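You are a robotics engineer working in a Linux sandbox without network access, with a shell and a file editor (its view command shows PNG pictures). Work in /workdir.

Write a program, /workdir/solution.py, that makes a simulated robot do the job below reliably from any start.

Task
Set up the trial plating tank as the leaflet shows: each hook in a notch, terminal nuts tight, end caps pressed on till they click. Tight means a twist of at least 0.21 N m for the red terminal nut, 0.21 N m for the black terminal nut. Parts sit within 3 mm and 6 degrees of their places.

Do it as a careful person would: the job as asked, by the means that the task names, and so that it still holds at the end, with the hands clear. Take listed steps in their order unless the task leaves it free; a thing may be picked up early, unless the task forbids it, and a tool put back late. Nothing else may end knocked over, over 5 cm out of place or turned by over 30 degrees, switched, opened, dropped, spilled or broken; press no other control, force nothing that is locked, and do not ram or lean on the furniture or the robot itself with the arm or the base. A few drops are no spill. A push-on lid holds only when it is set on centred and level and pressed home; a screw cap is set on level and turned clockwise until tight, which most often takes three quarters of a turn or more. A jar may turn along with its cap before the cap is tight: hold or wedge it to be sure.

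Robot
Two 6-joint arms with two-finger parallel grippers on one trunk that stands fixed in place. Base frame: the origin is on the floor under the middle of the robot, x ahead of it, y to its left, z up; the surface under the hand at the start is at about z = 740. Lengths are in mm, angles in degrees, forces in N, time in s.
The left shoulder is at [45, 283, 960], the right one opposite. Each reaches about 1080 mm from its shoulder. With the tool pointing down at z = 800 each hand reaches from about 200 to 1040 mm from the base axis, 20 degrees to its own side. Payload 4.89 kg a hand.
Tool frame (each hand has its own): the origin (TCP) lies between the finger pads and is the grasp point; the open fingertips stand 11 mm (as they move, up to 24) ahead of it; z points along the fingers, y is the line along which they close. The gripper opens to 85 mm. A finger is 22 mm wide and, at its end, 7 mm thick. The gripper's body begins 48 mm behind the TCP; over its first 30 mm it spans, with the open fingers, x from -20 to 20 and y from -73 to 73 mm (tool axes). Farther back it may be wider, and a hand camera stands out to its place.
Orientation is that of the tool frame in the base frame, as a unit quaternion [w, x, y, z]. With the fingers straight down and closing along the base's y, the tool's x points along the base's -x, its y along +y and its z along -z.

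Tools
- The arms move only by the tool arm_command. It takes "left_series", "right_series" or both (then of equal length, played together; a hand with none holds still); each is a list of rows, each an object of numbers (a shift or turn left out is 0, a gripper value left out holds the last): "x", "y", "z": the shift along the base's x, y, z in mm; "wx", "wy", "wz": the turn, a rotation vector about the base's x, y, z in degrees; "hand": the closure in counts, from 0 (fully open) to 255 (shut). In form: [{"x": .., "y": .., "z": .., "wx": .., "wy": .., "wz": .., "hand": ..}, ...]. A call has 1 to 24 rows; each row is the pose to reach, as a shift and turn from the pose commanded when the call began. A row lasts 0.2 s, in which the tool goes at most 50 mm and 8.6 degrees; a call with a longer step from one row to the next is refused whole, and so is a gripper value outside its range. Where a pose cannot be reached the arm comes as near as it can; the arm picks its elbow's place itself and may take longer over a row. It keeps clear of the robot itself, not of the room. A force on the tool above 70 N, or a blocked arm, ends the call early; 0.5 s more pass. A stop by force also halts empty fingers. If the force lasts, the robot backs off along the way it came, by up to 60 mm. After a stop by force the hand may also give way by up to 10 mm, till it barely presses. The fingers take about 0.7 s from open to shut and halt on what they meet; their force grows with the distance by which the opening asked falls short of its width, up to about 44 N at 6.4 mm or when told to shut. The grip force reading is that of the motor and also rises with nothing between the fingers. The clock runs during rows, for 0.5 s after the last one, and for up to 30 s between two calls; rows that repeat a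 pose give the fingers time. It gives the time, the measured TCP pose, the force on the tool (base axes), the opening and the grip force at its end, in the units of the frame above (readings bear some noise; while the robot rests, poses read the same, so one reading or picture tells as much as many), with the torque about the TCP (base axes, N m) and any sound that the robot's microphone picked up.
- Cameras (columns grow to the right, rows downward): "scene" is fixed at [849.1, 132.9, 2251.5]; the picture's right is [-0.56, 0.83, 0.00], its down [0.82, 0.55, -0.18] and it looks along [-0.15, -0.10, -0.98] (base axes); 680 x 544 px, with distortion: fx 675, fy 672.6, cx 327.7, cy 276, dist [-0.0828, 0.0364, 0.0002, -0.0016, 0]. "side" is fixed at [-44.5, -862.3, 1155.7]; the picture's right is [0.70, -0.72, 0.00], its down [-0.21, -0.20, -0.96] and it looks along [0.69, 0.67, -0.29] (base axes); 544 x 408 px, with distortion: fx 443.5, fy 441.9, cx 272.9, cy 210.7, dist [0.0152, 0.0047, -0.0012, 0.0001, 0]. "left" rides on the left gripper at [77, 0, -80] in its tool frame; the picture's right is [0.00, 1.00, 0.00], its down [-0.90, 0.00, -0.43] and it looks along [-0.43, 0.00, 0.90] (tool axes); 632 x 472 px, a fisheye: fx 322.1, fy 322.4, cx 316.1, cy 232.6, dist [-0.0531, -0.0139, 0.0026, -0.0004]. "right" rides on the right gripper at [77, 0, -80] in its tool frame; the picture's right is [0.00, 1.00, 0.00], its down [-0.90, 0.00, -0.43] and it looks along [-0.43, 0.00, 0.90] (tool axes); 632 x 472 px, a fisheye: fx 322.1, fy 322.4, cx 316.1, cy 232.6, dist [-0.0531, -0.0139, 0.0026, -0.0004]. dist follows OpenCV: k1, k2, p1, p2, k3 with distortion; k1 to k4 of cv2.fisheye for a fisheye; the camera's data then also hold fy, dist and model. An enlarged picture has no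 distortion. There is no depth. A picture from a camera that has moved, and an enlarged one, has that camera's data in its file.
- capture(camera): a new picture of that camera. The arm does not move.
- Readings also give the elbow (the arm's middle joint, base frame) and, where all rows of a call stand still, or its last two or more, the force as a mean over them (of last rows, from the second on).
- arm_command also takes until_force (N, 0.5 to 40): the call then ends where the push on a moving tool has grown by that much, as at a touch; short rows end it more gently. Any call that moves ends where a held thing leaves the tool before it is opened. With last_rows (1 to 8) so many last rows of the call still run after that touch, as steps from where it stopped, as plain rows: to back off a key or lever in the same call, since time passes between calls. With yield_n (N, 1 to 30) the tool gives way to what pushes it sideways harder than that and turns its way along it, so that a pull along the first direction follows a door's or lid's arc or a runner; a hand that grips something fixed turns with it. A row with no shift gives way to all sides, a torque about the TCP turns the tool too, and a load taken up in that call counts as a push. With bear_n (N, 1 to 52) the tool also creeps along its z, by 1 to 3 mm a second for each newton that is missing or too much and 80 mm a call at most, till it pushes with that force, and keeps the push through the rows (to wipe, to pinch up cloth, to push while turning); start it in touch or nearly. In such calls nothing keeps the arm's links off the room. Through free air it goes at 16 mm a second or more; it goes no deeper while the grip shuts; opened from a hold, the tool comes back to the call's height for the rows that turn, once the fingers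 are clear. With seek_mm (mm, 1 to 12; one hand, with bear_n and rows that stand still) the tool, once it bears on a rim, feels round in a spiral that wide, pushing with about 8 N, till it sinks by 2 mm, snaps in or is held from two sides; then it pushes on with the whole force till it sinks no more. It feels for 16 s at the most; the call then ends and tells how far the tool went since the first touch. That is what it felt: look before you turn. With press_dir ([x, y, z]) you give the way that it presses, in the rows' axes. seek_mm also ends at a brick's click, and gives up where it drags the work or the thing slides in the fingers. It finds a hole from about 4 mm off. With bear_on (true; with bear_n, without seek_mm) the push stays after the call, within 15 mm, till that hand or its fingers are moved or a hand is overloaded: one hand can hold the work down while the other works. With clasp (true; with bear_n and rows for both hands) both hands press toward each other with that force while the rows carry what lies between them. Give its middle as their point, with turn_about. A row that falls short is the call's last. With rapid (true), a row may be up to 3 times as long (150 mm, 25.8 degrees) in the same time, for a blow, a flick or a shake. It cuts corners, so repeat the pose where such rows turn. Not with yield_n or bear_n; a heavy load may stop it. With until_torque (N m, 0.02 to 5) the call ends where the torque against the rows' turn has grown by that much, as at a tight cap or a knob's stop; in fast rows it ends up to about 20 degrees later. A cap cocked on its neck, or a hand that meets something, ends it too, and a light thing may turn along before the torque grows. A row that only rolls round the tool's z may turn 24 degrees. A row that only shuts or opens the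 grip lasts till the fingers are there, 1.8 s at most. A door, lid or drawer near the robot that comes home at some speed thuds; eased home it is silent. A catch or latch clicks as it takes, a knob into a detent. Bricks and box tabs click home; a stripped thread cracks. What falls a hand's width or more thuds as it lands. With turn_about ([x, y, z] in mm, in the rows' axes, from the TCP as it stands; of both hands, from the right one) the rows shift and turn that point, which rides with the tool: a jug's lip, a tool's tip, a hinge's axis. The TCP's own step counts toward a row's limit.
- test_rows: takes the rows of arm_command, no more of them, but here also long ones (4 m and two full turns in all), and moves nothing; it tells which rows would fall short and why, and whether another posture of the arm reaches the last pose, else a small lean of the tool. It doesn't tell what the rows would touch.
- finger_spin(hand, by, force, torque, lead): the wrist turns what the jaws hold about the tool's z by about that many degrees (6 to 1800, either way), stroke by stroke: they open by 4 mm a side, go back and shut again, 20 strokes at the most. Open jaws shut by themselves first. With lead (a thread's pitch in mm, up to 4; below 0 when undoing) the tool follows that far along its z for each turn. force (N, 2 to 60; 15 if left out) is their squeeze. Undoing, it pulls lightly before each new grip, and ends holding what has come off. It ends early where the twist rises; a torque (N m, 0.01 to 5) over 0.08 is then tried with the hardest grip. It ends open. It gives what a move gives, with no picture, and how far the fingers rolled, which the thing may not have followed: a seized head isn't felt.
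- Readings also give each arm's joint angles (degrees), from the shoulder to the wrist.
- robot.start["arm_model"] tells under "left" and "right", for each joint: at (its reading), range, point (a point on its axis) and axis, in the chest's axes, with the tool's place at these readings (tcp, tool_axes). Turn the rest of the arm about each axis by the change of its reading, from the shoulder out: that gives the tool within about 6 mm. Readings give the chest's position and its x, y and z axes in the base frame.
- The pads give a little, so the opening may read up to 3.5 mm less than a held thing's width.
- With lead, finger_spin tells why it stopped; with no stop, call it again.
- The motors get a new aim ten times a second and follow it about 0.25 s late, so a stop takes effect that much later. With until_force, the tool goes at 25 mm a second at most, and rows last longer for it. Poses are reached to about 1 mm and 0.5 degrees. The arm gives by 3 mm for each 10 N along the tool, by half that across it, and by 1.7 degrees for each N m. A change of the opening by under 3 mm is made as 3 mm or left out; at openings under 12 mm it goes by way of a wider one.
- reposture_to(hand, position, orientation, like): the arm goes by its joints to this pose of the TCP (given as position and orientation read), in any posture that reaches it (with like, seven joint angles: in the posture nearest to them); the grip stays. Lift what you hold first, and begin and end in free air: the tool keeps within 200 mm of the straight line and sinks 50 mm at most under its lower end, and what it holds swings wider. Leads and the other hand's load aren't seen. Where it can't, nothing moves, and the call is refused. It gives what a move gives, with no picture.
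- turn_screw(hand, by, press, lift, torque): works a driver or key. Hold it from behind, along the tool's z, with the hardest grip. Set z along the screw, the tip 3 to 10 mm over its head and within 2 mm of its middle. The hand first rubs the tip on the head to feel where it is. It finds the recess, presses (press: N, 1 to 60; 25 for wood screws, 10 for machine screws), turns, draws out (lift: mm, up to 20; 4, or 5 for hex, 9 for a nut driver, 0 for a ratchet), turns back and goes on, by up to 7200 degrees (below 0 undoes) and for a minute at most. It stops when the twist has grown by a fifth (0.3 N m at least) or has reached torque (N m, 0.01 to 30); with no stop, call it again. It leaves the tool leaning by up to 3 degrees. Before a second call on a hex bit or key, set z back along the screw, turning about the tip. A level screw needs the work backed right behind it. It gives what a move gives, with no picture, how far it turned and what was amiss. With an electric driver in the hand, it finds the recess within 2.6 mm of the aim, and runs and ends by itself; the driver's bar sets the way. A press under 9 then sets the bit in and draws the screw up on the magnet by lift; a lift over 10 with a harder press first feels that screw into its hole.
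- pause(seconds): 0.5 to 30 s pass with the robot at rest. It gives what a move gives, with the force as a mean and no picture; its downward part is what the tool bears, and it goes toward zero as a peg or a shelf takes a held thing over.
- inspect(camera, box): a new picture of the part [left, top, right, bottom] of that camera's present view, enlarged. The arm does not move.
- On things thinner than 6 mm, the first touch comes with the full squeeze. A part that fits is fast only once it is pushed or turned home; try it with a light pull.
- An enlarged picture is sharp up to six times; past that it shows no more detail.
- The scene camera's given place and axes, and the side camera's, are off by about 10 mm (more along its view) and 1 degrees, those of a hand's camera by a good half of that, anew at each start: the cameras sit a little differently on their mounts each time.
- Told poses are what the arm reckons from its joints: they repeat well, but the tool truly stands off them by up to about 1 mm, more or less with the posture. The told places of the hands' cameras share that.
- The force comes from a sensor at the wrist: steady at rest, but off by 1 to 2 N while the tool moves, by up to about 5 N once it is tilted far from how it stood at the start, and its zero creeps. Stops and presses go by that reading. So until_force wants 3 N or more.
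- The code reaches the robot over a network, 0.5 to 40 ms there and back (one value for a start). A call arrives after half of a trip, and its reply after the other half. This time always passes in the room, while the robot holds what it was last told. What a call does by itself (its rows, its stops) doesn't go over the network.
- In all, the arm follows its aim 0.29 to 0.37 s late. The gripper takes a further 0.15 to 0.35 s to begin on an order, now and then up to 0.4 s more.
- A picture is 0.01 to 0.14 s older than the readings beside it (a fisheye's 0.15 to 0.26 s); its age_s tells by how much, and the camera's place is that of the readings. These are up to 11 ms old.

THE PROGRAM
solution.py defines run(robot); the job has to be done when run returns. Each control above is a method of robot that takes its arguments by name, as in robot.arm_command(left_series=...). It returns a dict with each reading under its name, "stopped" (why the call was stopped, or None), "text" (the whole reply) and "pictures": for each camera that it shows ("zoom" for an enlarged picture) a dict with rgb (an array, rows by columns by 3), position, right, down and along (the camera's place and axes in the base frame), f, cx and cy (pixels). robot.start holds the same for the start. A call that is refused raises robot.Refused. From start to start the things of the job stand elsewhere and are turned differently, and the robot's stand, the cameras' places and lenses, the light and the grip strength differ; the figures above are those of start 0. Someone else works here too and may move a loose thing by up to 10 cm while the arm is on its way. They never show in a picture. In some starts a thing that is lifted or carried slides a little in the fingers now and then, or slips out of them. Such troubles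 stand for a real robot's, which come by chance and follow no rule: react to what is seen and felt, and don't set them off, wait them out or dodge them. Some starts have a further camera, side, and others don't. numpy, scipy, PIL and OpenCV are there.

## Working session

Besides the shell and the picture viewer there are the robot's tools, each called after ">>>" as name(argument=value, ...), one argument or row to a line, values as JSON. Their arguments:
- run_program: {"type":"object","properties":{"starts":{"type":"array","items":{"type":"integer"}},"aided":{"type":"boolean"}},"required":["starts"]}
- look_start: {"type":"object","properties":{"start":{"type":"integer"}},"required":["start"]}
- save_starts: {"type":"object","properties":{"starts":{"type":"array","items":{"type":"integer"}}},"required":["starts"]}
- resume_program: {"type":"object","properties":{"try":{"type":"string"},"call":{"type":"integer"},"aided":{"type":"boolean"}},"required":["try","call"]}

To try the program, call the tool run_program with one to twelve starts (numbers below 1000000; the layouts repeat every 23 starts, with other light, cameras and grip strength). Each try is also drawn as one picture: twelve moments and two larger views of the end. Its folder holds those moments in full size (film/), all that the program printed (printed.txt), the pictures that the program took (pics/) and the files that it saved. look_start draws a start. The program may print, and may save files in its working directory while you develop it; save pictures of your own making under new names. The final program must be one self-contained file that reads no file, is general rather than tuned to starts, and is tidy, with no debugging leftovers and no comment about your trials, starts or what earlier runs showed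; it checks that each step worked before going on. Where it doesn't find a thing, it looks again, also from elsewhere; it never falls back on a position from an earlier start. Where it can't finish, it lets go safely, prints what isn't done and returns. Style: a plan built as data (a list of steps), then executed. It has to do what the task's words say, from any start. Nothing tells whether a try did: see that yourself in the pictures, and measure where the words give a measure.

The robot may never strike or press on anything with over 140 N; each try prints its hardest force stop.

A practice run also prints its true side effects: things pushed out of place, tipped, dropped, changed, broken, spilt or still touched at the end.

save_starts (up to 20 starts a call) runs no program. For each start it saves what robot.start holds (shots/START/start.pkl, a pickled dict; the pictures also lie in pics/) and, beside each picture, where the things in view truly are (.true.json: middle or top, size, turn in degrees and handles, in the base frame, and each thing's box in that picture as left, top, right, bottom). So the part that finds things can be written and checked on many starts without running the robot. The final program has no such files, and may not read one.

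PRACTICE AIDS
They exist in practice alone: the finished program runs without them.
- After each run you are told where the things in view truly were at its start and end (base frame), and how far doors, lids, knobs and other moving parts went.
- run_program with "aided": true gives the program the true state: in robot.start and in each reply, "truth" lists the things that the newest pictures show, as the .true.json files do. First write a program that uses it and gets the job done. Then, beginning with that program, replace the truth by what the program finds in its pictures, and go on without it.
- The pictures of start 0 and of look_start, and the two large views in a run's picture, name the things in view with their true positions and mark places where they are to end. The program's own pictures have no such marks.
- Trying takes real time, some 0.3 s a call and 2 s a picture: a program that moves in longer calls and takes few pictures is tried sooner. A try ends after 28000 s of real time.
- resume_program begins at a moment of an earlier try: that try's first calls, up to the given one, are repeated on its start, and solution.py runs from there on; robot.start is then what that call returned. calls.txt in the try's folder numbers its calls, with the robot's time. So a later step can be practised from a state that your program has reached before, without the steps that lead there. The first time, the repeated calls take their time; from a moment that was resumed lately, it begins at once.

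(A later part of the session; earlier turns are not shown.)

View /workdir/w/a.png

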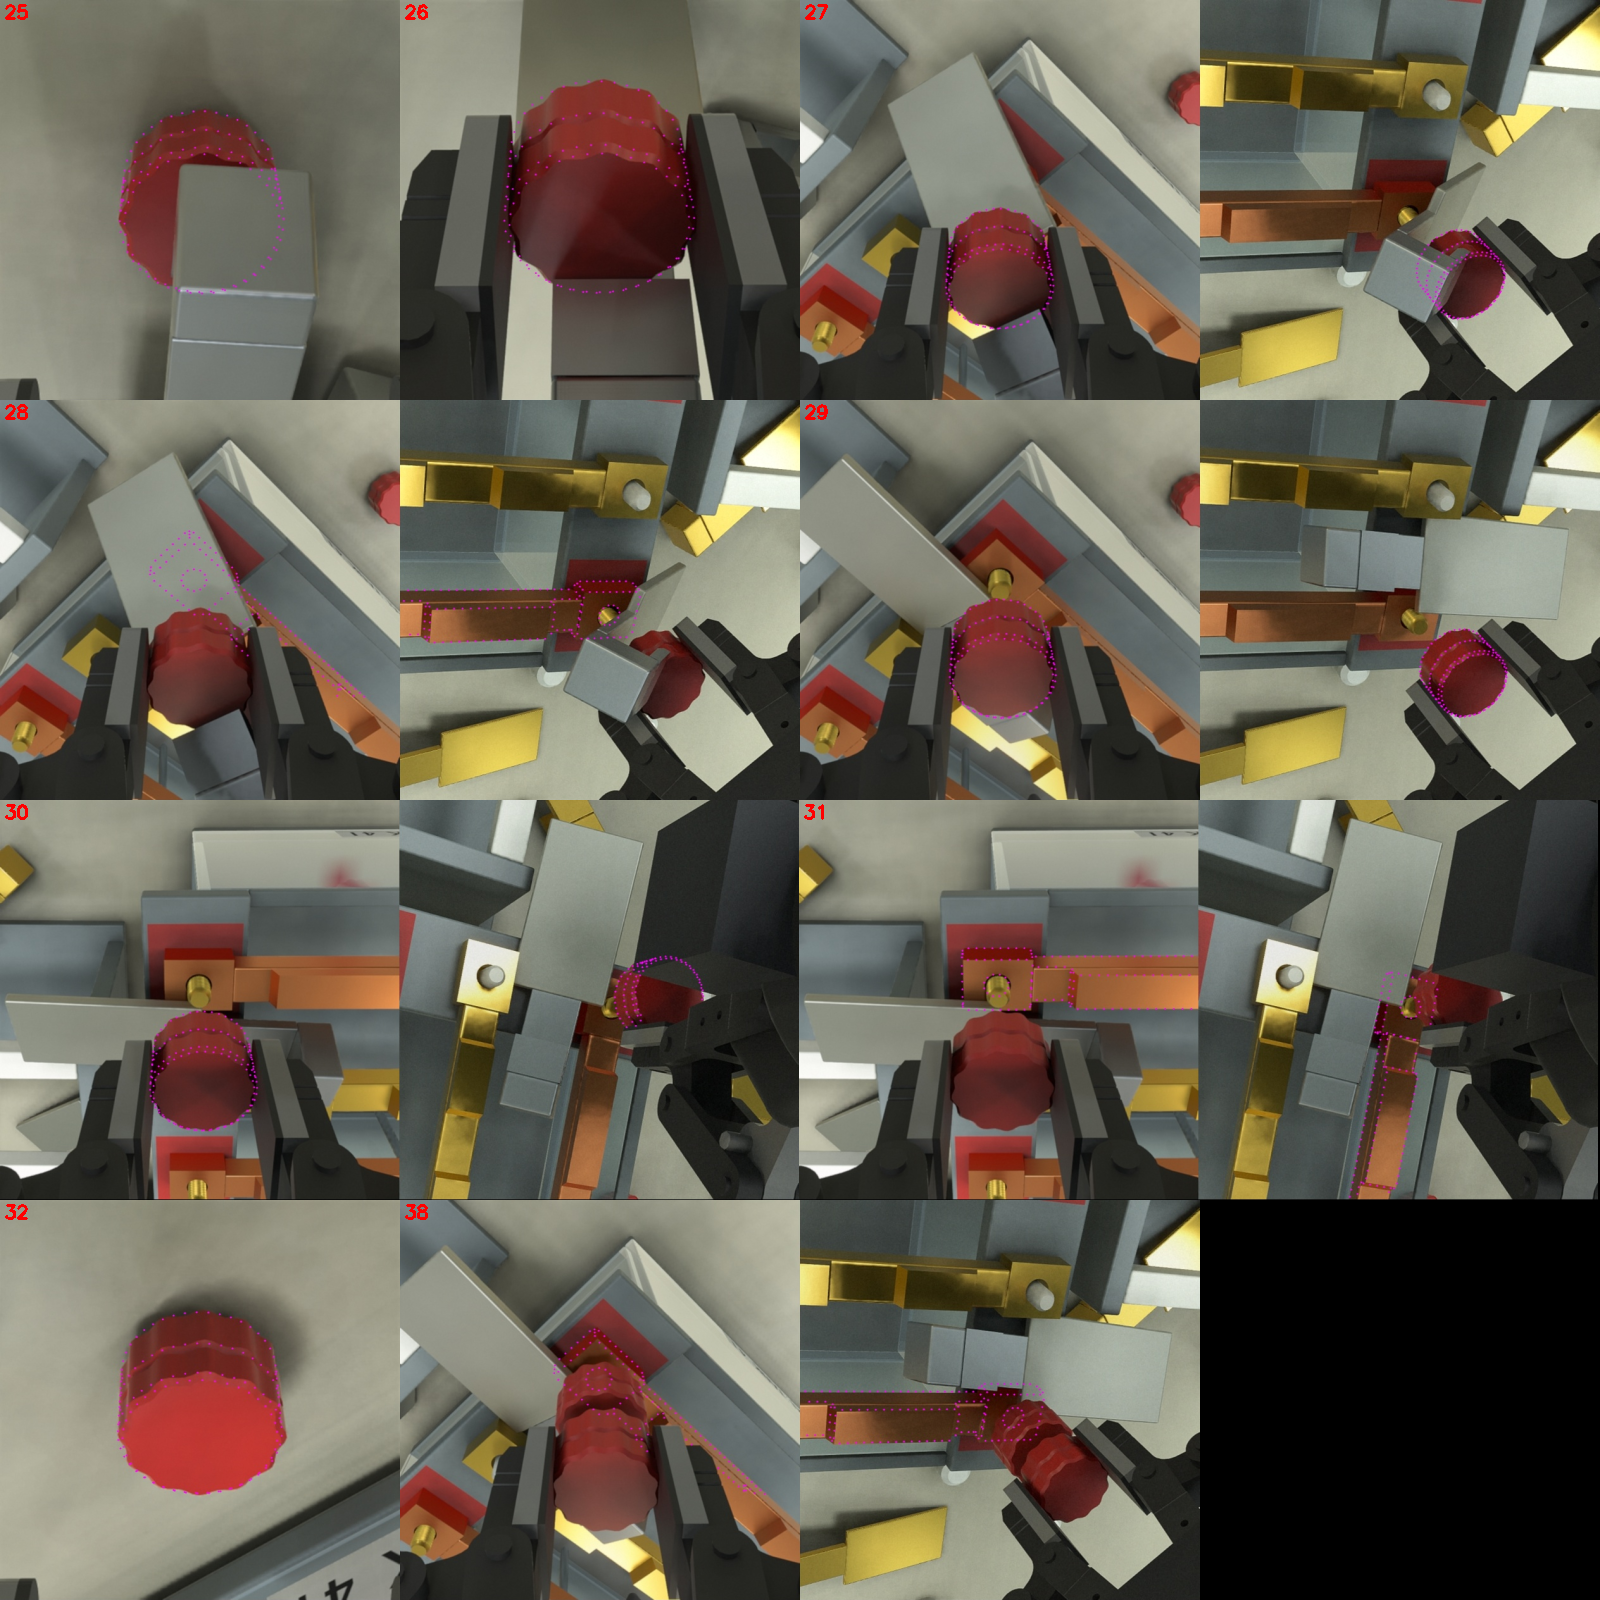

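```bash
cd /workdir && cat src/60_scout.py src/30_world.py; cat w/lib.py | head -80
```

```text
# ---------------------------------------------------------------------------------------------
# Looking: the overview, close looks, and the search for what is missing
# ---------------------------------------------------------------------------------------------

OVERVIEW = {  # the camera's place, the spot of the bench that it looks at, its heading
    "right": [((420, -200, 1200), (560, -150), 0), ((330, -100, 1200), (330, -100), 0),
              ((380, -20, 1170), (600, -130), -20), ((560, 50, 1230), (680, -120), -60),
              ((620, -150, 1250), (760, -200), -30), ((710, -100, 1260), (880, -170), -20),
              ((750, -330, 1260), (920, -380), 0), ((740, -430, 1260), (900, -620), -30),
              ((740, -620, 1260), (890, -540), 30), ((600, -680, 1220), (880, -620), 10),
              ((620, -620, 1220), (720, -450), 80), ((420, -620, 1170), (600, -420), 60),
              ((560, -480, 1220), (490, -340), 100), ((440, -620, 1200), (330, -600), 100),
              ((520, -720, 1220), (520, -680), 20), ((330, -500, 1200), (350, -620), -20),
              ((400, -500, 1220), (500, -480), 0), ((350, -380, 1170), (600, -330), 30),
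              ((450, -300, 1170), (820, -150), 10), ((600, -380, 1250), (760, -400), 0),
              ((480, -330, 1200), (620, -500), -45), ((600, -280, 1220), (480, -280), -70),
              ((330, -250, 1200), (330, -400), -60)],
    "left": [((420, 200, 1200), (560, 200), 0), ((330, 250, 1200), (330, 100), -40), ((380, 20, 1170), (620, 130), 20),
             ((560, -50, 1230), (700, 120), 60), ((560, 160, 1220), (490, 20), -100), ((450, 200, 1170), (820, 50), -10),
             ((620, 150, 1250), (760, 200), 30), ((720, 130, 1260), (870, 130), 20), ((720, 330, 1260), (880, 500), 40),
             ((600, 380, 1250), (760, 330), 0), ((760, 560, 1260), (880, 480), -20), ((620, 600, 1220), (740, 350), -80),
             ((420, 620, 1170), (620, 380), -60), ((420, 420, 1200), (350, 420), -40), ((350, 380, 1170), (600, 330), -30)],
}
UNSEEN = Shape([box((200, 1500), 1500, (0, 900)), box((800, 1500), 1500, (0, 1000)), box((880, 1500), 1500, (0, 1120))],
               grain=900)
LIKELY, SURE, CONFIRMED = 0.44, 0.57, 0.46


def disc(middle, radius):
    return middle + np.vstack([radius * bearing(np.arange(0, 360, 30)), radius / 2 * bearing(np.arange(15, 360, 60)), [0 * EZ]])


class Scout:
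    def __init__(self, rig):
        self.rig, self.world = rig, rig.world

    def missing(self):
        known = [thing.kind for thing in self.world.things] + [arm.held.kind for arm in self.rig.arms if arm.held]
        counts = {kind: count - known.count(kind) for kind, count in STOCK.items()}
        return {kind: count for kind, count in counts.items() if count > 0}

    def overview(self):
        views = []
        for arm in self.rig.arms:
            arm.other.park()
            for eye, spot, way in OVERVIEW[arm.name]:
                with suppress(Setback):
                    arm.travel(arm.aimed(np.array(eye, float), np.array([*spot, BENCH]), way, 17))
                    views.append(arm.picture())
        return views

    def survey(self):
        """Calibrate the cameras and find everything."""
        self.world.things = [Thing("unseen", UNSEEN, np.eye(4))]
        views = self.overview()
        calibrate(self.rig.arms, views)
        self.world.things = []
        finder = Finder(self.world, views)
        for kind in FIXTURES[:-1]:
            finder.find(kind, 1, LIKELY)
        if not self.world.all("tank"):
            raise Setback("the tank was not found")
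        found = self.harvest(finder, LIKELY)
        finder.find("cradle", 1, LIKELY - 0.05)
        self.note_clutter(finder)
        self.follow_up(finder, found)
        self.note_clutter(finder)

    def harvest(self, finder, least):
        """Find what is missing in these views; what was found may account for what hid another."""
        found = []
        while True:
            new = [thing for kind, count in self.missing().items() if kind not in FIXTURES
                   for thing in finder.find(kind, count, least)]
            found += new
            if not any(thing.kind in HANGERS for thing in new):
                return found

    def note_clutter(self, finder):
        """Take strong lines that nothing accounts for as the tops of other things; tall ones reach to the wall."""
        lines, weights = finder.unexplained(400)
        points, whose = along_lines(lines, 5)
        height, gap = points[:, 2] - self.world.top, self.world.gaps(points, 0, far=200, bench=False, clutter=False)
        apart = (np.abs(points[:, 1] - self.world.tank.middle[1]) > 330) & (gap > 45)
        apart &= (height < 55) | (points[:, 0] > self.world.wall - 330)
        least = np.where(apart, 3.2, np.where(height < 30, 6, 20))
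        points = points[(height > 3) & (gap > 9) & (weights[whose] > least)]
        tall = points[points[:, 2] > self.world.top + 40]
        tall = tall[self.world.gaps(tall, 0, far=60, bench=False, clutter=False) > 45]
        cells = np.unique((tall // 12).astype(int), axis=0) * 12 + 6
        backs = [np.array([x, y, z]) + (back, 0, -drop) for x, y, z in cells for drop in np.arange(0, z - self.world.top, 20)
                 for back in (range(0, 200, 25) if x > self.world.wall - 260 else (0,))]
        self.world.clutter = cKDTree(np.vstack([points, np.unique(np.array(backs).reshape(-1, 3) // 8, axis=0) * 8 + 4]))

    def follow_up(self, finder, found, wanted=None):
        """Look closely at doubtful finds, then at the likeliest places for what is still missing."""
        for thing in sorted(found, key=lambda thing: thing.score):
            if thing.score < SURE and thing in self.world.things:
                self.confirm(thing)
        x, y = np.meshgrid(np.arange(self.world.front + 20, self.world.wall - 10, 20), np.arange(-760, 560, 20))
        cells = np.c_[x.ravel(), y.ravel(), np.full(x.size, self.world.top + 14)]
        cells = cells[self.world.gaps(cells, 0, bench=False, clutter=False) > 1]
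        for shelf in self.world.all("shelf"):
            under = apply(inverse(shelf.pose), cells)
            cells = cells[(under[:, 0] < 60) | (np.abs(under[:, 1]) > 215)]
        blind = np.clip(1 - sum(view.sees(cells, self.world.things) for view in finder.views) / 7, 0.02, 1)
        unvisited, around = np.ones(len(cells)), cdist(cells, cells) < 75
        for _ in range(14):
            kinds = [kind for kind in self.missing() if kind not in FIXTURES and wanted in (None, kind)]
            if not kinds:
                return
            lines, weights = finder.lines
            points, whose = along_lines(lines, 5)
            hints = [(points, np.minimum(weights[whose], 8) / 12 * (points[:, 2] < self.world.top + 120))]
            hints += [(spot[None], 14 / (2 + rank)) for kind in kinds if kind in SMALL
                      for rank, spot in enumerate(finder.spots(SPOTS[kind])[:4])]
            signs = sum(((cdist(cells[:, :2], p[:, :2]) < 14) * w).sum(1) for p, w in hints)
            kin = [group for group in (HANGERS + SMALL + ("rack",), INSTRUMENTS + BARS + ("stand",))
                   if set(group) & set(kinds)]
            kin = np.array([thing.middle for thing in self.world.all("tank", *sum(kin, ()))])
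            promise = (blind + np.minimum(signs, 3)) * unvisited * np.exp(-cdist(cells, kin).min(1) / 130)
            near = around[(around @ promise).argmax()]
            place = np.average(cells[near], 0, promise[near] + 1e-9)
            unvisited[norm(cells - place) < 85] *= 0.12
            self.comb(place, 85, cells[near][np.argsort(-promise[near])[:24]])

    def comb(self, place, radius, points=None, views=()):
        """Look at a place from all sides and find what is missing there."""
        ring = disc(place, radius)
        views = list(views) + self.look(ring if points is None else points, 6, ring, views)
        found = self.harvest(Finder(self.world, views), CONFIRMED) if len(views) > 2 else []
        for thing in found:
            if thing.score < SURE - 0.05 and norm(thing.middle - place) > 20:
                self.confirm(thing, False)

    def search(self, kind, place):
        """Find a lost part again: round the place, else in the tank, else over the whole bench."""
        self.comb(np.array([place[0], place[1], self.world.top + 14]), 140)
        if kind in self.missing():
            floor = apply(self.world.tank.pose, [(x, y, 22) for x in range(-105, 106, 35) for y in range(-85, 81, 33)])
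            self.comb(floor.mean(0), 125, floor, self.look(floor, 7, disc(floor.mean(0), 125)))
        if kind in self.missing():
            finder = Finder(self.world, self.overview())
            self.follow_up(finder, self.harvest(finder, LIKELY), kind)

    def confirm(self, thing, comb=True):
        """Look closely at a thing and mend its pose; if it is not there, forget it and look round."""
        points = apply(thing.pose, thing.shape.points)
        frame_points = np.vstack([points, disc(thing.middle, 45)])
        views, points = [], points[::max(1, len(points) // 40)]
        for count in (3, 2):
            views += self.look(points, count, frame_points, views, (thing,))
            best = Finder(self.world, views).best_twin([thing.kind], thing.pose, (thing,))
            if best.score > CONFIRMED + 0.05 * (count == 3):
                thing.pose, thing.score = best.pose, best.score
                self.refresh(views, thing)
                return True
        self.world.things.remove(thing)
        if comb:
            self.comb(np.array([*thing.middle[:2], self.world.top + 14]), 110, None, views)
        return False

    def refresh(self, views, but):
        """Mend the poses of the rack and of other loose things where these views show them well."""
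        finder = Finder(self.world, views)
        for thing in self.world.all("rack") + self.world.loose:
            points, share = apply(thing.pose, thing.shape.points[::7]), 0.25 if thing.kind == "rack" else 0.6
            if thing is not but and sum(view.sees(points, self.world.without(thing)).mean() > share for view in views) > 2:
                better = finder.tested(thing.kind, thing.pose, thing.kind == "rack", (thing,))
                if better.score > SURE - 0.05:
                    thing.pose, thing.score = better.pose, better.score

    def relocate(self, fixture):
        """Find a fixture again that may have shifted."""
        points = apply(fixture.pose, fixture.shape.points[::len(fixture.shape.points) // 60])
        finder = Finder(self.world, self.look(points, 5, np.vstack([points, disc(fixture.middle, 170)]), (), (fixture,)))
        found = [finder.tested(fixture.kind, finder.tested(fixture.kind, fixture.pose, True, [fixture]).pose, False, [fixture])]
        if found[0].score < LIKELY:
            with self.world.supposing([fixture, *self.world.riders(fixture)]):
                found = finder.find(fixture.kind, 1, LIKELY - 0.1)
        if not found:
            raise Setback(f"the {fixture.kind} was not found again")
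        T = found[0].pose
        self.world.carry(fixture, T @ turn(EZ, 180) if fixture.kind == "rack" and T[:3, 0] @ fixture.pose[:3, 0] < 0 else T)

    def viewpoints(self, arm, points, frame_points, count, earlier, skip=(), hand=None):
        """Tool poses from which an arm's camera sees the points from sides other than those of the
        earlier eyes, and their worth. The other arm's hand may be in the way, and stay there."""
        target = (frame_points.min(0) + frame_points.max(0)) / 2
        ways = np.array([bearing(a) * np.sin(t) + EZ * np.cos(t) for t in np.radians((9, 24, 40, 56))
                         for a in np.arange(0, 360, 60 if t < 0.2 else 24)])
        nearest = max(230, 2.3 * norm(frame_points - target).max())
        eyes = np.vstack([target + ways * (nearest + further) for further in (0, 100, 220)])
        poses = arm.aimed(eyes[:, None], target, np.arange(0, 360, 45))
        q = arm.joints(poses)
        usable = np.isfinite(q[..., 0]) & (poses[..., 2, 2] < -0.45)
        others = [thing for thing in self.world.without(*skip)
                  if thing.kind in FIXTURES + ("leaflet",) or norm(thing.middle - target) < thing.shape.radius + 70]
        seen = np.ones((len(eyes), len(points)), bool)
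        for other in others + [hand] * bool(hand):
            local = inverse(other.pose)
            seen &= ~other.shape.hides(np.tile(apply(local, points), (len(eyes), 1)),
                                       np.repeat(apply(local, eyes), len(points), 0)).reshape(seen.shape)
        ways, need = unit(eyes - target), np.ones(len(points))
        merit = (nearest / norm(eyes - target)) ** 0.6 * (0.7 + 0.3 * ways[:, 2])
        for eye in earlier:
            merit *= np.clip(np.sin(np.radians(angle_between(ways, eye - target))) / (0.9 if hand else 0.57), 0.1, 1)
        chosen, worth, last = [], 0, arm.angles
        while len(chosen) < count and usable.any():
            gain = merit * (seen @ need + 0.01) * usable.any(1)
            k = gain.argmax()
            options = np.nonzero(usable[k])[0]
            gap = arm.clearance(q[k, options], bool(arm.other.held)) - 10 * bool(hand)
            usable[k] = False
            if gap.max() > 18:
                effort = norm((q[k, options] - last) * (1, 1, 1, 1, 1, 0.7)) + 1e3 * (gap < 18) - 4 * gap
                chosen.append(poses[k, options[effort.argmin()]])
                last, worth, need = q[k, options[effort.argmin()]], worth + gain[k], need * np.where(seen[k], 0.65, 1)
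                merit *= np.clip(angle_between(ways, ways[k]) / 35, 0.1, 1)
        return chosen, worth

    def look(self, points, count, frame_points=None, earlier=(), skip=()):
        """Pictures of the points from different sides, with the frame's points in them."""
        frame_points = points if frame_points is None else frame_points
        plans = [(arm, *self.viewpoints(arm, points, frame_points, count, [view.eye for view in earlier], skip))
                 for arm in self.rig.arms if not arm.held]
        arm, poses, _ = max(plans, key=lambda plan: plan[2] * (1 if plan[0].parked else 1.15))
        views = []
        while poses:
            with suppress(Setback):
                arm.travel(poses.pop(int(norm(arm.joints(np.array(poses)) - arm.angles).argmin())))
                views.append(arm.picture(frame_points))
        return views


# ---------------------------------------------------------------------------------------------
# What is known of the bench, for keeping clear of it
# ---------------------------------------------------------------------------------------------

class World:
    """The bench top, the things found on it, and clutter: points on whatever else stands there."""

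    def __init__(self):
        self.top, self.things, self.clutter = BENCH, [], None

    def all(self, *kinds):
        return [thing for thing in self.things if thing.kind in kinds]

    @property
    def tank(self):
        return self.all("tank")[0]

    @property
    def wall(self):
        shelves = self.all("shelf")
        return shelves[0].pose[0, 3] + 225 if shelves else self.tank.middle[0] + 400

    @property
    def front(self):
        """Where the bench ends toward the robot."""
        return self.wall - BENCH_DEPTH

    def in_tank(self, point, height=DECK - 15):
        return bool((np.abs(apply(inverse(self.tank.pose), point)) < (118, 96, height)).all())

    @property
    def sunken(self):
        return [part for part in self.loose if self.in_tank(part.middle)]

    def perilous(self, points):
        """From which points a falling part might go into the tank, bounce far, or miss the bench."""
        local = apply(inverse(self.tank.pose), points)
        return (np.abs(local[..., :2] - (0, -20)) < (145, 115)).all(-1) | (local[..., 2] > 290) | (points[..., 0] < self.front + 80)

    def without(self, *things):
        return [thing for thing in self.things if thing not in things]

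    @property
    def loose(self):
        return [thing for thing in self.all(*STOCK) if thing.kind not in FIXTURES and not thing.seat]

    def riders(self, fixture):
        """What goes along when a fixture is slid."""
        seated = [thing for thing in self.things if thing.seat and fixture.kind == "tank"]
        return seated + [part for part in self.loose if fixture.distance(part.skin).min() < 3 and (
            np.abs(apply(inverse(fixture.pose), part.middle)[:2]) < fixture.shape.bounds[1, :2]).all()]

    def carry(self, fixture, T):
        """Give a fixture a new pose, and its riders with it."""
        change = T @ inverse(fixture.pose)
        for thing in [fixture, *self.riders(fixture)]:
            thing.pose = change @ thing.pose

    @contextmanager
    def supposing(self, gone=()):
        """Think some things away for a while; any change of poses meanwhile is undone too."""
        things, poses = self.things, [thing.pose for thing in self.things]
        self.things = self.without(*gone)
        try:
            yield
        finally:
            self.things = things
            for thing, T in zip(things, poses):
                thing.pose = T

    def gaps(self, centres, radii, skip=(), far=30.0, bench=True, clutter=True):
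        """Distance (far at most) from each ball to the nearest obstacle."""
        points = centres.reshape(-1, 3).astype(np.float32)
        sizes = np.broadcast_to(radii, centres.shape[:-1]).ravel().astype(np.float32)
        gap = np.minimum(points[:, 2] - self.top - sizes, far) if bench else np.full(len(points), float(far))
        if not len(points):
            return gap.reshape(centres.shape[:-1])
        low, high = (points - sizes[:, None]).min(0) - far, (points + sizes[:, None]).max(0) + far
        for thing in self.without(*skip):
            half = np.abs(thing.pose[:3, :3]) @ (thing.shape.bounds[1] - thing.shape.middle)
            middle = thing.middle
            if (middle - half > high).any() or (middle + half < low).any():
                continue
            near = np.nonzero(np.abs(points[:, 2] - middle[2]) < half[2] + sizes + far)[0]
            near = near[(np.abs(points[near, :2] - middle[:2]) < half[:2] + sizes[near, None] + far).all(1)]
            if len(near):
                gap[near] = np.minimum(gap[near], thing.distance(points[near]) - sizes[near])
        if clutter and self.clutter is not None:
            distance = self.clutter.query(points, distance_upper_bound=far + sizes.max())[0]
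            gap = np.minimum(gap, distance - sizes)
        return gap.reshape(centres.shape[:-1])

    def clearance(self, centres, radii, skip=(), far=30.0, **options):
        return self.gaps(centres, radii, skip, far, **options).min(-1, initial=far)

    def snags(self, centres, radii):
        """Which sets of balls touch clutter."""
        return self.clearance(centres, radii, self.things, 1, bench=False) < 0


import glob,json,pickle,sys,time,os,types
sys.path.insert(0,'/workdir/w')
import mk
open('/workdir/w/_sol.py','w').write(mk.source())
from _sol import *
import _sol as sol
from sheet import sheet
np.set_printoptions(precision=2,suppress=True,linewidth=170)
def loadview(f,arm,pos,opening=85):
    j=json.load(open(f[:-3]+'json')); j['rgb']=cv2.imread(f)[:,:,::-1].copy(); v=View(j,arm.name,pose(frame(j['along'],j['right'])@MOUNT[:3,:3].T,pos)); v.name=f
    v.blinds=[Thing('fingers',finger_shape(opening),None)]; arm.place(v); return v
def draw(v,things,others=(),crop=None,up=1):
    im=v.rgb[:,:,::-1].copy(); im=cv2.resize(im,None,fx=up,fy=up,interpolation=cv2.INTER_CUBIC); allp=[]
    for k,t in enumerate(things):
        p,_=visible_edges(t.shape,t.pose,v,[o for o in others if o is not t])
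        px=(v.project(apply(t.pose,p))[0]+0.5)*up-0.5; allp+=list(px)
        for q in px: cv2.circle(im,tuple((q*16).astype(int)),20,[(255,0,255),(0,255,0),(255,128,0),(0,0,255)][k%4],-1,cv2.LINE_AA,4)
    if crop and allp:
        a=np.array(allp); c=(a.min(0)+a.max(0))/2; h=int((a.max(0)-a.min(0)).max()/2*1.15+10)
        im=cv2.getRectSubPix(im,(2*h,2*h),tuple(map(float,c)))
    return im
def truth(s):
    seen={}
    for f in glob.glob(f'/workdir/shots/{s%23}/pics/*.true.json'):
        for th in json.load(open(f))['things']: seen[(th['name'],tuple(th['centre']))]=th
    return list(seen.values())
class FakeRobot:
    def __init__(s,k): s.start=pickle.load(open(f'/workdir/shots/{k%23}/start.pkl','rb'))
def startof(d): return int(d.rstrip('/').split('start')[-1])
def loadrun(d):
    """uncalibrated views of a survey run: rig, overview views, finger views"""
    rig=Rig(FakeRobot(startof(d))); fs=sorted(glob.glob(d+'/pics/*zoom.png'),key=lambda f:int(os.path.basename(f).split('_')[0]))
    if os.path.exists(d+'/log.json'): meta=json.load(open(d+'/log.json'))['views']
    else: meta=[dict(hand=m[0],tag='over',opening=85,pos=m[1][0]) for m in pickle.load(open(d+'/views.pkl','rb'))]
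    out={}
    for f,m in zip(fs,meta):
        v=loadview(f,rig.arms[m['hand']=='left'],m['pos'],m['opening']); v.meta=m; out.setdefault(m['tag'],[]).append(v)
    return rig,out
def plot_lines(L,W,things=(),out='w/a.png',x=(330,1130),y=(-750,600),s=1.4,pts=None):
    im=np.full((int((x[1]-x[0])*s),int((y[1]-y[0])*s),3),255,np.uint8)
    P=lambda X:(np.stack([y[1]-X[...,1],x[1]-X[...,0]],-1)*s*16).astype(int)
    for X,w in zip(L,W):
        c=cv2.applyColorMap(np.uint8([[np.clip((X[:,2].mean()-735)/160*255,0,255)]]),cv2.COLORMAP_TURBO)[0,0].tolist(); p=P(X)
        cv2.line(im,tuple(p[0]),tuple(p[1]),c,1,cv2.LINE_AA,4)
    if pts is not None:
        for p in P(pts): cv2.circle(im,tuple(p),16,(0,160,0),-1,cv2.LINE_AA,4)
    for t in things:
        for p in P(apply(t.pose,t.shape.points)): cv2.circle(im,tuple(p),10,(255,0,255),-1,cv2.LINE_AA,4)
        cv2.putText(im,'%s %.2f'%(t.kind[:7],t.score),tuple(P(t.middle)//16),0,0.4,(0,0,0),1)
    if out: cv2.imwrite(out,im)
    return im

def prepared(d):
    """calibrated overview with its lines (cached)"""
    rig,V=loadrun(d); views=V['over']
    if not os.path.exists(d+'/prep.pkl'):
        calibrate(rig.arms,views); L,W=raise_lines(views,BENCH); pickle.dump(([(a.mount,a.zeros) for a in rig.arms],L,W),open(d+'/prep.pkl','wb'))
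    cal,L,W=pickle.load(open(d+'/prep.pkl','rb'))
    for a,c in zip(rig.arms,cal): a.mount,a.zeros=c
    for vs in V.values():
        for v in vs: rig.arms[v.hand=='left'].place(v)
    return rig,V,L,W
def load_things(rig,d,drop=()):
    rig.world.things=[Thing(k,SHAPES[k],T,s) for k,T,s in pickle.load(open(d+'/things.pkl','rb')) if k not in drop]; rig.world.top=rig.world.tank.pose[2,3]
def replay(d,state='state'):
    """rig with the run's calibration and things, and its views"""
    rig,V=loadrun(d); S=pickle.load(open(d+'/'+state+'.pkl','rb'))
    for a,c in zip(rig.arms,S['cal']): a.mount,a.zeros=c
    for vs in V.values():
        for v in vs: rig.arms[v.hand=='left'].place(v)
    rig.world.things=[Thing(k,SHAPES[k],T,s) for k,T,s,_ in S['things']]; rig.world.top=S['top']
    rig.world.clutter=None if S['clutter'] is None else cKDTree(S['clutter'])
    V['all']=sorted(sum(V.values(),[]),key=lambda v:v.meta['call'])
    return rig,V
NAMES={'trial tank':'tank','nickel anode':'anode','brass test panel':'panel','immersion heater':'heater','stem thermometer':'thermometer','red terminal nut':'red nut','end cap':'cap','black terminal nut':'black nut'}
def compare(world,s):
    out=[]
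    for th in truth(s):
        k=NAMES.get(th['name'],th['name']); c=[t for t in world.all(k)]
        if not c: out.append(f'{k}:MISSING {th["centre"]}'); continue
```

```bash
cd /workdir && cat src/55_detect.py src/15_models.py
```

```text
# ---------------------------------------------------------------------------------------------
# Finding things: guesses from corners, rods and spots of colour, tested against the pictures
# ---------------------------------------------------------------------------------------------

def corners(lines, reach):
    """For each two lines at right angles: their frame, the gap between them, and their spans in it."""
    ways, middles = unit(lines[:, 1] - lines[:, 0]), lines.mean(1)
    a, b = np.nonzero((np.abs(ways @ ways.T) < 0.1) & (cdist(middles, middles) < reach))
    longer = norm(lines[a, 1] - lines[a, 0]) > 0.8 * norm(lines[b, 1] - lines[b, 0])
    a, b = a[longer], b[longer]
    R = frame(cross(ways[a], ways[b]), ways[a])
    origin = middles[a] + ways[a] * ((middles[b] - middles[a]) * ways[a]).sum(1, keepdims=True)
    spans = np.stack([((lines[k] - origin[:, None]) * R[:, None, :, axis]).sum(2) for axis, k in enumerate((a, b))], 1)
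    return pose(R, origin), ((middles[b] - origin) * R[:, :, 2]).sum(1), spans


def distinct(poses, shape, count, apart=4.0):
    """The first so many poses that differ from each other."""
    marks, kept = apply(poses, np.array([shape.bounds[0], shape.bounds[1], shape.middle + 20 * EX])), []
    left = np.ones(len(poses), bool)
    while left.any() and len(kept) < count:
        kept.append(left.argmax())
        left &= norm(marks - marks[kept[-1]]).max(1) > apart
    return poses[kept]


def corner_guesses(shape, lines, weights, shortest, admits, count):
    """Poses that lay two edges of the shape on two of the lines, best first by the other lines they meet."""
    edges = shape.lines[norm(shape.lines[:, 1] - shape.lines[:, 0]) > shortest]
    own, own_gaps, own_spans = corners(np.vstack([edges, edges[:, ::-1]]), 1e4)
    lengths = norm(lines[:, 1] - lines[:, 0])
    usable = np.nonzero((lengths > shortest) & (lengths < 2.1 * shape.radius))[0]
    poses = [np.zeros((0, 4, 4))]
    for T, gap, spans in zip(*corners(lines[usable[np.argsort(-weights[usable])[:350]]], 1.2 * shape.radius)):
        k = np.nonzero(np.abs(own_gaps - gap) < 1.6)[0]
        shared = np.minimum(own_spans[k, :, 1], spans[:, 1]) - np.maximum(own_spans[k, :, 0], spans[:, 0])
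        alike = (shared > 0.8 * np.ptp(spans, axis=1)) & (shared > 0.3 * np.ptp(own_spans[k], axis=2))
        poses.append(T @ inverse(own[k[alike.all(1)]]))
    poses = np.concatenate(poses)
    poses = poses[admits(poses)]
    cell, low = 1.2, shape.bounds[0] - 4
    high = np.minimum(shape.bounds[1], shape.lines.max((0, 1))) + 4
    low = np.maximum(low, shape.lines.min((0, 1)) - 4)
    grid = np.zeros(((high - low) / cell).astype(int) + 1, np.uint8)
    for line in shape.lines:
        first, last = ((line.min(0) - low) / cell - 0.8).astype(int), ((line.max(0) - low) / cell + 1.8).astype(int)
        grid[tuple(map(slice, first, last))] |= np.uint8(1 << np.abs(line[1] - line[0]).argmax())
    points, whose = along_lines(lines, shape.radius / 14)
    ways, worth = unit(lines[:, 1] - lines[:, 0])[whose], np.minimum(weights, 12)[whose]
    middles, score = apply(poses, shape.middle[None])[:, 0], np.zeros(len(poses))
    patches = np.unique((middles // 25) @ (1, 1e3, 1e6), return_inverse=True)[1]
    for patch in range(patches.max(initial=-1) + 1):
        members = np.nonzero(patches == patch)[0]
        near = norm(points - middles[members].mean(0)) < shape.radius + 15
        for k in np.array_split(members, len(members) // 300 + 1):
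            at = np.clip(((apply(inverse(poses[k]), points[near]) - low) / cell).astype(int), 0, np.array(grid.shape) - 1)
            bits = (np.abs(ways[near] @ poses[k, :3, :3]) > 0.985) @ (1, 2, 4)
            score[k] = ((grid[at[..., 0], at[..., 1], at[..., 2]] & bits) > 0) @ worth[near]
    return distinct(poses[np.argsort(-score)[:20000]], shape, count)


def rod_guesses(shape, lines, weights, views, admits):
    """Poses that lay an instrument's rod along one of the lines, and its head on edges of the views."""
    length, poses = -shape.bounds[0, 2], [np.zeros((0, 4, 4))]
    spans = norm(lines[:, 1] - lines[:, 0])
    for k in [k for k in np.argsort(-weights * spans) if 20 < spans[k] < length + 5][:200]:
        for near, far in (lines[k], lines[k, ::-1]):
            axis = unit(near - far)
            poses.append(pose(frame(axis, cross(axis, (0.6, 0.1, 0.8))),
                              near + np.outer(np.arange(0, max(length - spans[k], 1), 5), axis)))
    poses = np.concatenate(poses)
    poses = poses[admits(poses)]
    rims = np.nonzero(norm(shape.points[:, :2]) > 11)[0][::4]
    found = np.reshape([glance(shape.points[rims], shape.tangents[rims], poses, view, 1.8) for view in views], (len(views), -1))
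    return distinct(poses[np.argsort(-np.nansum(found, 0) / (np.isfinite(found).sum(0) + 1))], shape, 60)


def spot_guesses(kind, spot, top):
    """Poses of a round part whose head is at the spot: upright, upside down, then lying or leaning."""
    shape = SHAPES[kind]
    head = np.array([0, 0, min(shape.bounds[1, 2] / 2, 13)])
    length = head[2] - shape.bounds[0, 2]
    rise = np.clip((spot[2] - top - 3) / length, 0, 0.9) if length > 40 else 0
    ways = bearing(np.arange(0, 360, 8 if length > 40 else 30)) * np.sqrt(1 - rise ** 2) + rise * EZ
    R = frame(np.vstack([EZ, -EZ, ways, *[ways + 1.1 * EZ] * (kind in NUTS)]), (0.6, -0.8, 0.1))
    poses = pose(R, spot - R @ head)
    lowest = apply(poses, shape.skin)[..., 2].min(1) - top
    return moved(poses, np.outer(lowest * (lowest < 5), -EZ))


BLENDS = {  # the blend of L, a and b in which a tint stands out, and by how much at least
    "red": ((0, 1, 0), 5), "dark": ((-1, 0, -0.5), 5), "pale": ((0.1, 0, -1), 0.9), "bright": ((1, 0, -0.5), 4)}


def colour_spots(views, top):
    """Points in space at which several views show a small round patch of each tint."""
    peaks = {tint: [] for tint in BLENDS}
    for number, view in enumerate(views):
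        size = 7.5 * view.f / ((view.eye[2] - top) / max(-view.rays(view.size / 2)[2], 0.4))
        shrink = min(1, 4 / size)
        lab = cv2.resize(view.lab(), None, fx=shrink, fy=shrink, interpolation=cv2.INTER_AREA)
        for tint, (blend, least) in BLENDS.items():
            smooth = cv2.GaussianBlur(lab @ np.float32(blend), (0, 0), size * shrink)
            xx, yy, xy = (cv2.Sobel(smooth, cv2.CV_32F, *order) / 4 for order in ((2, 0), (0, 2), (1, 1)))
            bulge = (-(xx + yy) / 2 - np.hypot((xx - yy) / 2, xy)) * 2 * (size * shrink) ** 2
            rows, columns = np.nonzero((bulge == cv2.dilate(bulge, np.ones((9, 9)))) & (bulge > least))
            best = np.argsort(-bulge[rows, columns])[:30]
            rays = view.rays((np.c_[columns, rows][best] + 0.5) / shrink - 0.5)
            peaks[tint] += [np.r_[number, view.eye, ray, b] for ray, b in zip(rays, bulge[rows, columns][best])]
    return {tint: crossings(np.array(rays).reshape(-1, 8), top) for tint, rays in peaks.items()}


def crossings(rays, top, within=7.0):
    """Points that sight lines (view number, eye, direction, strength) of several views pass, each
    with the sum of their strengths. Points just over the bench need fewer of them."""
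    number, eye, way = rays[:, 0], rays[:, 1:4], rays[:, 4:7]
    a, b = np.nonzero((number[:, None] < number) & (way @ way.T < 0.985))
    normal = cross(way[a], way[b])
    ranges = (cross(eye[b] - eye[a], way[b]) * normal).sum(1) / (normal * normal).sum(1)
    points = eye[a] + way[a] * ranges[:, None]
    points = points[(np.abs(((eye[b] - eye[a]) * unit(normal)).sum(1)) < 4) & (ranges > 80)
                    & (points[:, 2] > top + 18) & (points[:, 2] < top + 170)]
    low = eye + way * ((top + 11 - eye[:, 2]) / np.minimum(way[:, 2], -0.1))[:, None]
    points, bonus = np.vstack([low, points]), np.r_[np.full(len(low), 1.6), np.ones(len(points))]
    ranges = points @ way.T - (eye * way).sum(1)
    votes = np.maximum(1 - (cdist(points, eye, "sqeuclidean") - ranges ** 2) / within ** 2, 0) * bonus[:, None]
    found, sums = [], votes.sum(1)
    while len(points) and len(found) < 120 and sums.max() > 2.1:
        k = sums.argmax()
        used = votes[k] > 0
        across = np.eye(3) - way[used, :, None] * way[used, None]
        spot = low[used].mean(0) if k < len(low) else np.linalg.solve(across.sum(0), (across @ eye[used, :, None]).sum(0))[:, 0]
        found.append((spot, rays[used, 7].sum()))
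        sums -= votes[:, used].sum(1)
        votes[:, used] = 0
    return found


def tint_of(points, views, others):
    """What the thing at these points looks to be made of."""
    colours = [np.zeros((0, 3))]
    for view in views:
        columns, rows = view.project(points[view.sees(points, others)])[0].round().astype(int).T
        colours.append(view.rgb[rows, columns] + 4.0)
    colours = np.concatenate(colours)
    if not len(colours):
        return None
    level = np.median([np.percentile(view.rgb[::16, ::16, 1], 75) for view in views])
    green, blue, light = np.median(np.c_[colours[:, 1:] / colours[:, :2], colours[:, 1] / level], axis=0)
    if green < 0.74:
        return "red" if blue > 0.8 else "copper"
    if blue < 0.62:
        return "brass"
    return "blue" if green > 1.35 and blue > 1.25 else "dark" if light < 0.45 else "grey" if light < 0.8 else "pale"


STEEL = ("dark", "grey", "pale")
TINTS = {"heater": ("red",), "air pipe": ("blue",), "thermometer": STEEL + ("brass", "copper"),
         "anode bar": ("copper", "red"), "cathode bar": ("brass",), "red nut": ("red", "copper"),
         "black nut": STEEL[:2], "cap": STEEL[1:], "panel": ("brass",), "anode": STEEL}
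SPOTS = {"heater": "red", "red nut": "red", "black nut": "dark", "cap": "pale"}


def twins(kind, T):
    """The pose and others that look much like it."""
    middle = SHAPES[kind].middle
    if kind in HANGERS:
        turns = [((0, 9.8, 0), EZ, 180), ((0, 9.8, -69.5), EY, 180), ((0, 9.8, -69.5), EX, 180)]
        turns += [((0, 9.8, -103.5), EX, angle) for angle in (-12, -6, 6, 12)]
    elif kind in BARS:
        turns = [(middle, EX, angle) for angle in (90, 180, 270)]
    else:
        turns = [] if kind in INSTRUMENTS + FIXTURES else [(middle, EX, 180)]
    return [T] + [T @ shift(*point) @ turn(axis, angle) @ shift(*np.negative(point)) for point, axis, angle in turns]


class Finder:
    """Finds things in one set of views."""

    def __init__(self, world, views):
        self.world, self.views = world, views
        self._lines = self._spots = None

    @property
    def lines(self):
        return self.unexplained(170)

    def unexplained(self, height):
        """Those lines in space, up to a height, that no known thing accounts for."""
        if self._lines is None:
            self._lines = raise_lines(self.views, self.world.top, 2.3 if len(self.views) > 9 else 1.7)
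        lines, weights = self._lines
        points = np.linspace(lines[:, 0], lines[:, 1], 5, axis=1)
        gap = self.world.gaps(points, 0, far=3, bench=False, clutter=False)
        free = ((gap < 1.8).sum(1) < 4) & (points[..., 2].min(1) < self.world.top + height)
        return lines[free], weights[free]

    def spots(self, tint):
        """Spots of a tint that no known thing accounts for, the plainest first."""
        if self._spots is None:
            self._spots = colour_spots(self.views, self.world.top)
            self._spots["pale"] += [pair for pair in self._spots["bright"] if self.world.in_tank(pair[0], 40)]
        found = [(strength / (1 + sum(view.sees(spot[None], self.world.things)[0] for view in self.views)), spot)
                 for spot, strength in self._spots[tint] if 2 < self.world.gaps(spot[None], 0, bench=False, clutter=False)[0]
                 and self.world.gaps(spot[None], 0)[0] < 24]
        return [spot for _, spot in sorted(found, key=lambda pair: -pair[0])]

    def possible(self, kind, poses, give=4.0, skip=()):
        """Which poses stand in nothing else, and do not float."""
        if kind in FIXTURES:
            facing = (poses[:, 0, 0] > 0.8) | (kind != "shelf")
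            return facing & (poses[:, 2, 2] > 0.997) & (np.abs(poses[:, 2, 3] - self.world.top) < 7)
        shape = SHAPES[kind]
        skin = apply(poses, shape.sparse_skin)
        lowest = skin[..., 2].min(1) - self.world.top
        result = (lowest > -give) & (lowest < 150)
        cores, gaps = apply(poses[result], shape.cores), self.world.gaps(skin[result], 0, skip, far=22)
        result[result] = ((gaps.min(1) < 20) & ((gaps < 1.5 - give).mean(1) < 0.2)
                          & (self.world.clearance(cores, 0, skip, far=2, clutter=False) > 1.5 - give))
        return result

    def showing(self, shape, T, others, count):
        """The views that show most of a thing, from different sides."""
        points = apply(T, shape.points[::max(1, len(shape.points) // 24)])
        worth = np.array([view.sees(points, others).mean() for view in self.views])
        ways, chosen = unit(np.reshape([view.eye for view in self.views], (-1, 3)) - points.mean(0)), []
        while len(chosen) < count and worth.max(initial=0) > 0.04:
            chosen.append(worth.argmax())
            worth = worth * np.clip(angle_between(ways, ways[chosen[-1]]) / 30, 0.3, 1)
            worth[chosen] = 0
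        return [self.views[k] for k in chosen]

    def tested(self, kind, T, rough=False, skip=()):
        """The thing that a guess leads to; its score is 0 if that cannot be."""
        shape, others = SHAPES[kind], self.world.without(*skip)
        views = self.showing(shape, T, others, 4 if rough else 12)
        slack = (20, 20, 5, 0.05, 0.05, 30) if kind in FIXTURES else FREE
        thin = max(1, len(shape.points) // (70 if rough else 500))
        T = slid(shape, T, views, others) if rough and kind in SMALL else T
        T, tally = fit(shape, T, views, others, (3, 1.5, 0.8) if rough else (2, 1.2, 0.7, 0.5), slack, thin=thin)
        if kind in SMALL + ("thermometer", "air pipe") and abs(T[2, 2]) < 0.95:
            T = pose(frame(T[:3, 2], cross(EZ, T[:3, 2])), T[:3, 3])
        T = T if rough else rolled(kind, T, views[:6], others)
        sound = len(views) > 1 and self.possible(kind, T[None], 2.5, skip)[0]
        sound = sound and (kind in FIXTURES or tint_of(apply(T, shape.cores), views, others) in TINTS[kind])
        thing = Thing(kind, shape, T, support(tally) * sound * (1.3 if kind == "thermometer" else 1))
        if sound and kind in NUTS and T[2, 2] < 0.6:
            boss = apply(T, 6.5 * bearing(np.arange(0, 360, 45)) - 0.1 * EZ)
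            thing.score += 0.09 if tint_of(boss, views, others + [thing]) in ("brass", "copper") else -0.09
        return thing

    def best_twin(self, kinds, T, skip=()):
        found = [self.tested(kind, twin, False, skip) for kind in kinds for twin in twins(kind, T)
                 if self.possible(kind, twin[None], 6, skip)[0]]
        return max(found, key=lambda thing: thing.score, default=Thing(kinds[0], SHAPES[kinds[0]], T))

    def guesses(self, kind):
        """Batches of poses to try, the likeliest first."""
        shape, things = SHAPES[kind], self.world.things
        if kind == "cradle":
            yield [shift(*bar.middle[:2], self.world.top) @ turn(EZ, heading(bar.pose)) @ shift(x, y) for bar in self.world.all(*BARS)
                   if bar.middle[2] > self.world.top + 15 for x in (-8, 0, 8) for y in (-42, 0, 42)]
        if len(shape.boxes):
            shortest, count = (30, 10) if kind in FIXTURES else (8, 70 if kind in HANGERS else 25)
            yield corner_guesses(shape, *self.lines, shortest, lambda poses: self.possible(kind, poses), count)
        if kind in INSTRUMENTS:
            yield [stand.pose @ shift(0, y, 110.2) @ turn(EZ, roll)
                   for stand in self.world.all("stand") for y in (-58, 0, 58) for roll in (0, 60, 120)]
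            yield rod_guesses(shape, *self.lines, self.views, lambda poses: self.possible(kind, poses, 6))
        if kind in SPOTS:
            probe, poses = SHAPES["cap"], []
            for rank, spot in enumerate(self.spots(SPOTS[kind])):
                T = pose(None, spot - probe.middle)
                if rank < 12 or tint_of(apply(T, probe.cores), self.showing(probe, T, things, 6), things) in TINTS[kind]:
                    poses.append(spot_guesses(kind, spot, self.world.top))
            poses = np.reshape(poses, (len(poses), -1 if poses else 3, 4, 4))
            for batch in (poses[:12, :2], poses[12:, 0], poses[:4, 2:], poses[4:24 if kind in SMALL else 0, 2:]):
                batch = batch.reshape(-1, 4, 4)
                yield batch[self.possible(kind, batch, 6)]

    def find(self, kind, count, least):
        """Add up to so many things of a kind to the world, and give them."""
        found = []
        for batch in self.guesses(kind):
            for guess in sorted((self.tested(kind, T, True) for T in batch), key=lambda thing: -thing.score)[:count + 8]:
                if (guess.score > least - 0.1 and self.possible(kind, guess.pose[None], 2.5)[0]
                        and all(norm(guess.middle - other.middle) > 9 for other in self.world.all(kind))):
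                    thing = self.best_twin([kind], guess.pose)
                    if thing.score > least:
                        self.add(thing)
                        found.append(thing)
                    if len(found) == count:
                        return found
        return found

    def add(self, thing):
        self.world.things.append(thing)
        if thing.kind == "tank":
            self.world.top = thing.pose[2, 3]
        if thing.kind == "shelf":
            self.world.things.append(Thing("leaflet", SHAPES["leaflet"], thing.pose @ LEAFLET_ON_SHELF))


# ---------------------------------------------------------------------------------------------
# The things of the job. In the tank's frame the red terminals are at +x, the instruments at +y.
# ---------------------------------------------------------------------------------------------

BENCH, BENCH_DEPTH = 740.0, 840.0
DECK, POST_TOP, POST_X, HOLE_Y = 123.0, 142.0, 125.0, 78.8
FRONT_Y, MIDDLE_Y, BACK_Y = -74.3, -24.3, 25.7
BAR_END, NOTCH = 9.7, 8.5
SIDES = (-1, 1)
PINS = [(s * 5, 0, [(29.6, 1.65), (37.7, 1.65)]) for s in SIDES]


def turned(*profile, more=(), **options):
    return Shape(rounds=[(0, 0, list(profile)), *more], pitch=2.0, **options)


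def bar_shape(ridges):
    ends = [box((s * 112.6, s * 137), 10, (0, BAR_END)) for s in SIDES]
    return Shape([box(112.6, 6.6, (0, NOTCH)), *ends, *(box(span, 6.6, (NOTCH, 15)) for span in ridges)],
                 rings=[(s * POST_X, 0, BAR_END, 4.4) for s in SIDES])


def hanger_shape(thickness):
    """The origin is the middle of the hook's roof; the plate hangs on the +y side."""
    plate = box(19, (9.8 - thickness / 2, 9.8 + thickness / 2), (-103.5, -35.5))
    return Shape([box(10, 11.7, (0, 12)), box(10, (7.7, 11.7), (-35.5, 0)), box(10, (-11.7, -7.7), (-14.5, 0)), plate],
                 pitch=2.5, grain=1.6, neck=-35)


def finger_reach(opening):
    """How far the fingertips stand ahead of the TCP."""
    return np.sqrt(57.0 ** 2 - (opening / 2 - 5) ** 2) - 32.5


@cache
def finger_shape(opening):
    h, tip = opening / 2, finger_reach(opening)
    return Shape([box(11, (s * h, s * (h + 7)), (tip - 37.5, tip)) for s in SIDES], [(0, 0, [(-300, 39), (-90, 39)])],
                 glass=[box(7, (s * (h + 7), s * (h + 13.5)), (tip - 45, tip - 6)) for s in SIDES]
                 + [box(20, (s * min(h, 12), s * 68), (-90, tip - 39)) for s in SIDES], grain=20)


SHAPES = {
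    "tank": Shape(
        [*(box((s * 107, s * 145), (-104.3, 57.6), (115, DECK)) for s in SIDES),
         box(145, (57.6, 104.7), (115, DECK)), box(107, (-104.3, -98.5), (115, 118.6))],
        [(s * POST_X, y, [(DECK, 3.9), (POST_TOP - 1.8, 3.9), (POST_TOP, 2.95)])
         for s in SIDES for y in (FRONT_Y, MIDDLE_Y, BACK_Y)],
        [line for s, y in ((1, FRONT_Y), (-1, MIDDLE_Y), (1, BACK_Y))
         for line in rectangle((s * 109.3, s * 143.1), (y - 20, y + 20), DECK)],
        [(-70, HOLE_Y, DECK, 7.8), (0, HOLE_Y, DECK, 3.9), (70, HOLE_Y, DECK, 8.7)],
        [box(124.5, (-104.3, 99), (0, 12)), box(124.5, (-104.3, -98.5), (12, 115)), box(124.5, (92, 99), (12, 115)),
         *(box((s * 118, s * 124.5), (-98.5, 92), (12, 115)) for s in SIDES)], grain=20),
    "rack": Shape([box(118, 54, (0, 7.7)), *(box((s * 108, s * 118), 45, (7.7, 114.5)) for s in SIDES),
                   *(box(108, (s * 26, s * 40), (104.5, 114.5)) for s in SIDES)], pitch=5, grain=20),
    "stand": Shape([box(32, 94.7, (0, 7.7)), box(20, 94.7, (102.5, 110.2)),
                    *(box(20, (s * 87, s * 94.7), (7.7, 102.5)) for s in SIDES)], pitch=5, grain=20),
    "cradle": Shape([*(box((s * 74, s * 85.5), 61, (0, 14)) for s in SIDES),
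                     *(box(74, (s * 51.5, s * 61), (0, 4)) for s in SIDES)], pitch=4, grain=20),
    "shelf": Shape([box((0, 200), 215, (86, 99)), *(box((0, 200), (s * 201, s * 215), (0, 86)) for s in SIDES)],
                   glass=[box((225, 400), 2000, (0, 1500)), box((90, 225), 212, (99, 230))], pitch=8, grain=900),
    "leaflet": Shape(glass=[box((0, 12), 212, (-4, 304))], marks=rectangle(0, 210, 300), grain=900),
    "heater": turned((-98, 3.4), (-91.5, 6.8), (0, 6.8), (0, 13), (27.6, 13), (29.6, 11), more=PINS),
    "thermometer": turned((-99, 1.5), (-94.5, 2.95), (0, 2.95), (0, 16), (14.2, 16)),
    "air pipe": turned((-98.5, 4), (-94.3, 7.6), (-80, 7.6), (-77.5, 3.9), (0, 3.9), (0, 12), (15.7, 12), (17.8, 10),
                       (17.8, 4), (31.4, 3)),
    "anode bar": bar_shape([(-99, -52), (-27.8, 27.8), (52, 99)]),
    "cathode bar": bar_shape([(-99, -72), (-47.8, -12), (12, 47.8), (72, 99)]),
    "red nut": turned((0, 8), (5.1, 8), (5.1, 13.6), (13.6, 13.6), (21.1, 13.6), (22, 12.8)),
    "cap": turned((0, 9), (14.8, 9), (18.1, 6)),
    "panel": hanger_shape(2),
    "anode": hanger_shape(4),
}
SHAPES["black nut"], SHAPES["pins"] = SHAPES["red nut"], Shape(rounds=PINS, pitch=1.0)
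LEAFLET_ON_SHELF = shift(5, 0, 103) @ turn(EY, 30.2)
FIXTURES = ("tank", "shelf", "rack", "stand", "cradle")
INSTRUMENTS, BARS = ("heater", "thermometer", "air pipe"), ("anode bar", "cathode bar")
NUTS, HANGERS = ("red nut", "black nut"), ("panel", "anode")
SMALL = NUTS + ("cap",)
STOCK = {**dict.fromkeys(FIXTURES, 1), "heater": 1, "air pipe": 1, "anode bar": 2, "cathode bar": 1,
         "panel": 3, "anode": 4, "red nut": 2, "black nut": 1, "thermometer": 1, "cap": 3}
```

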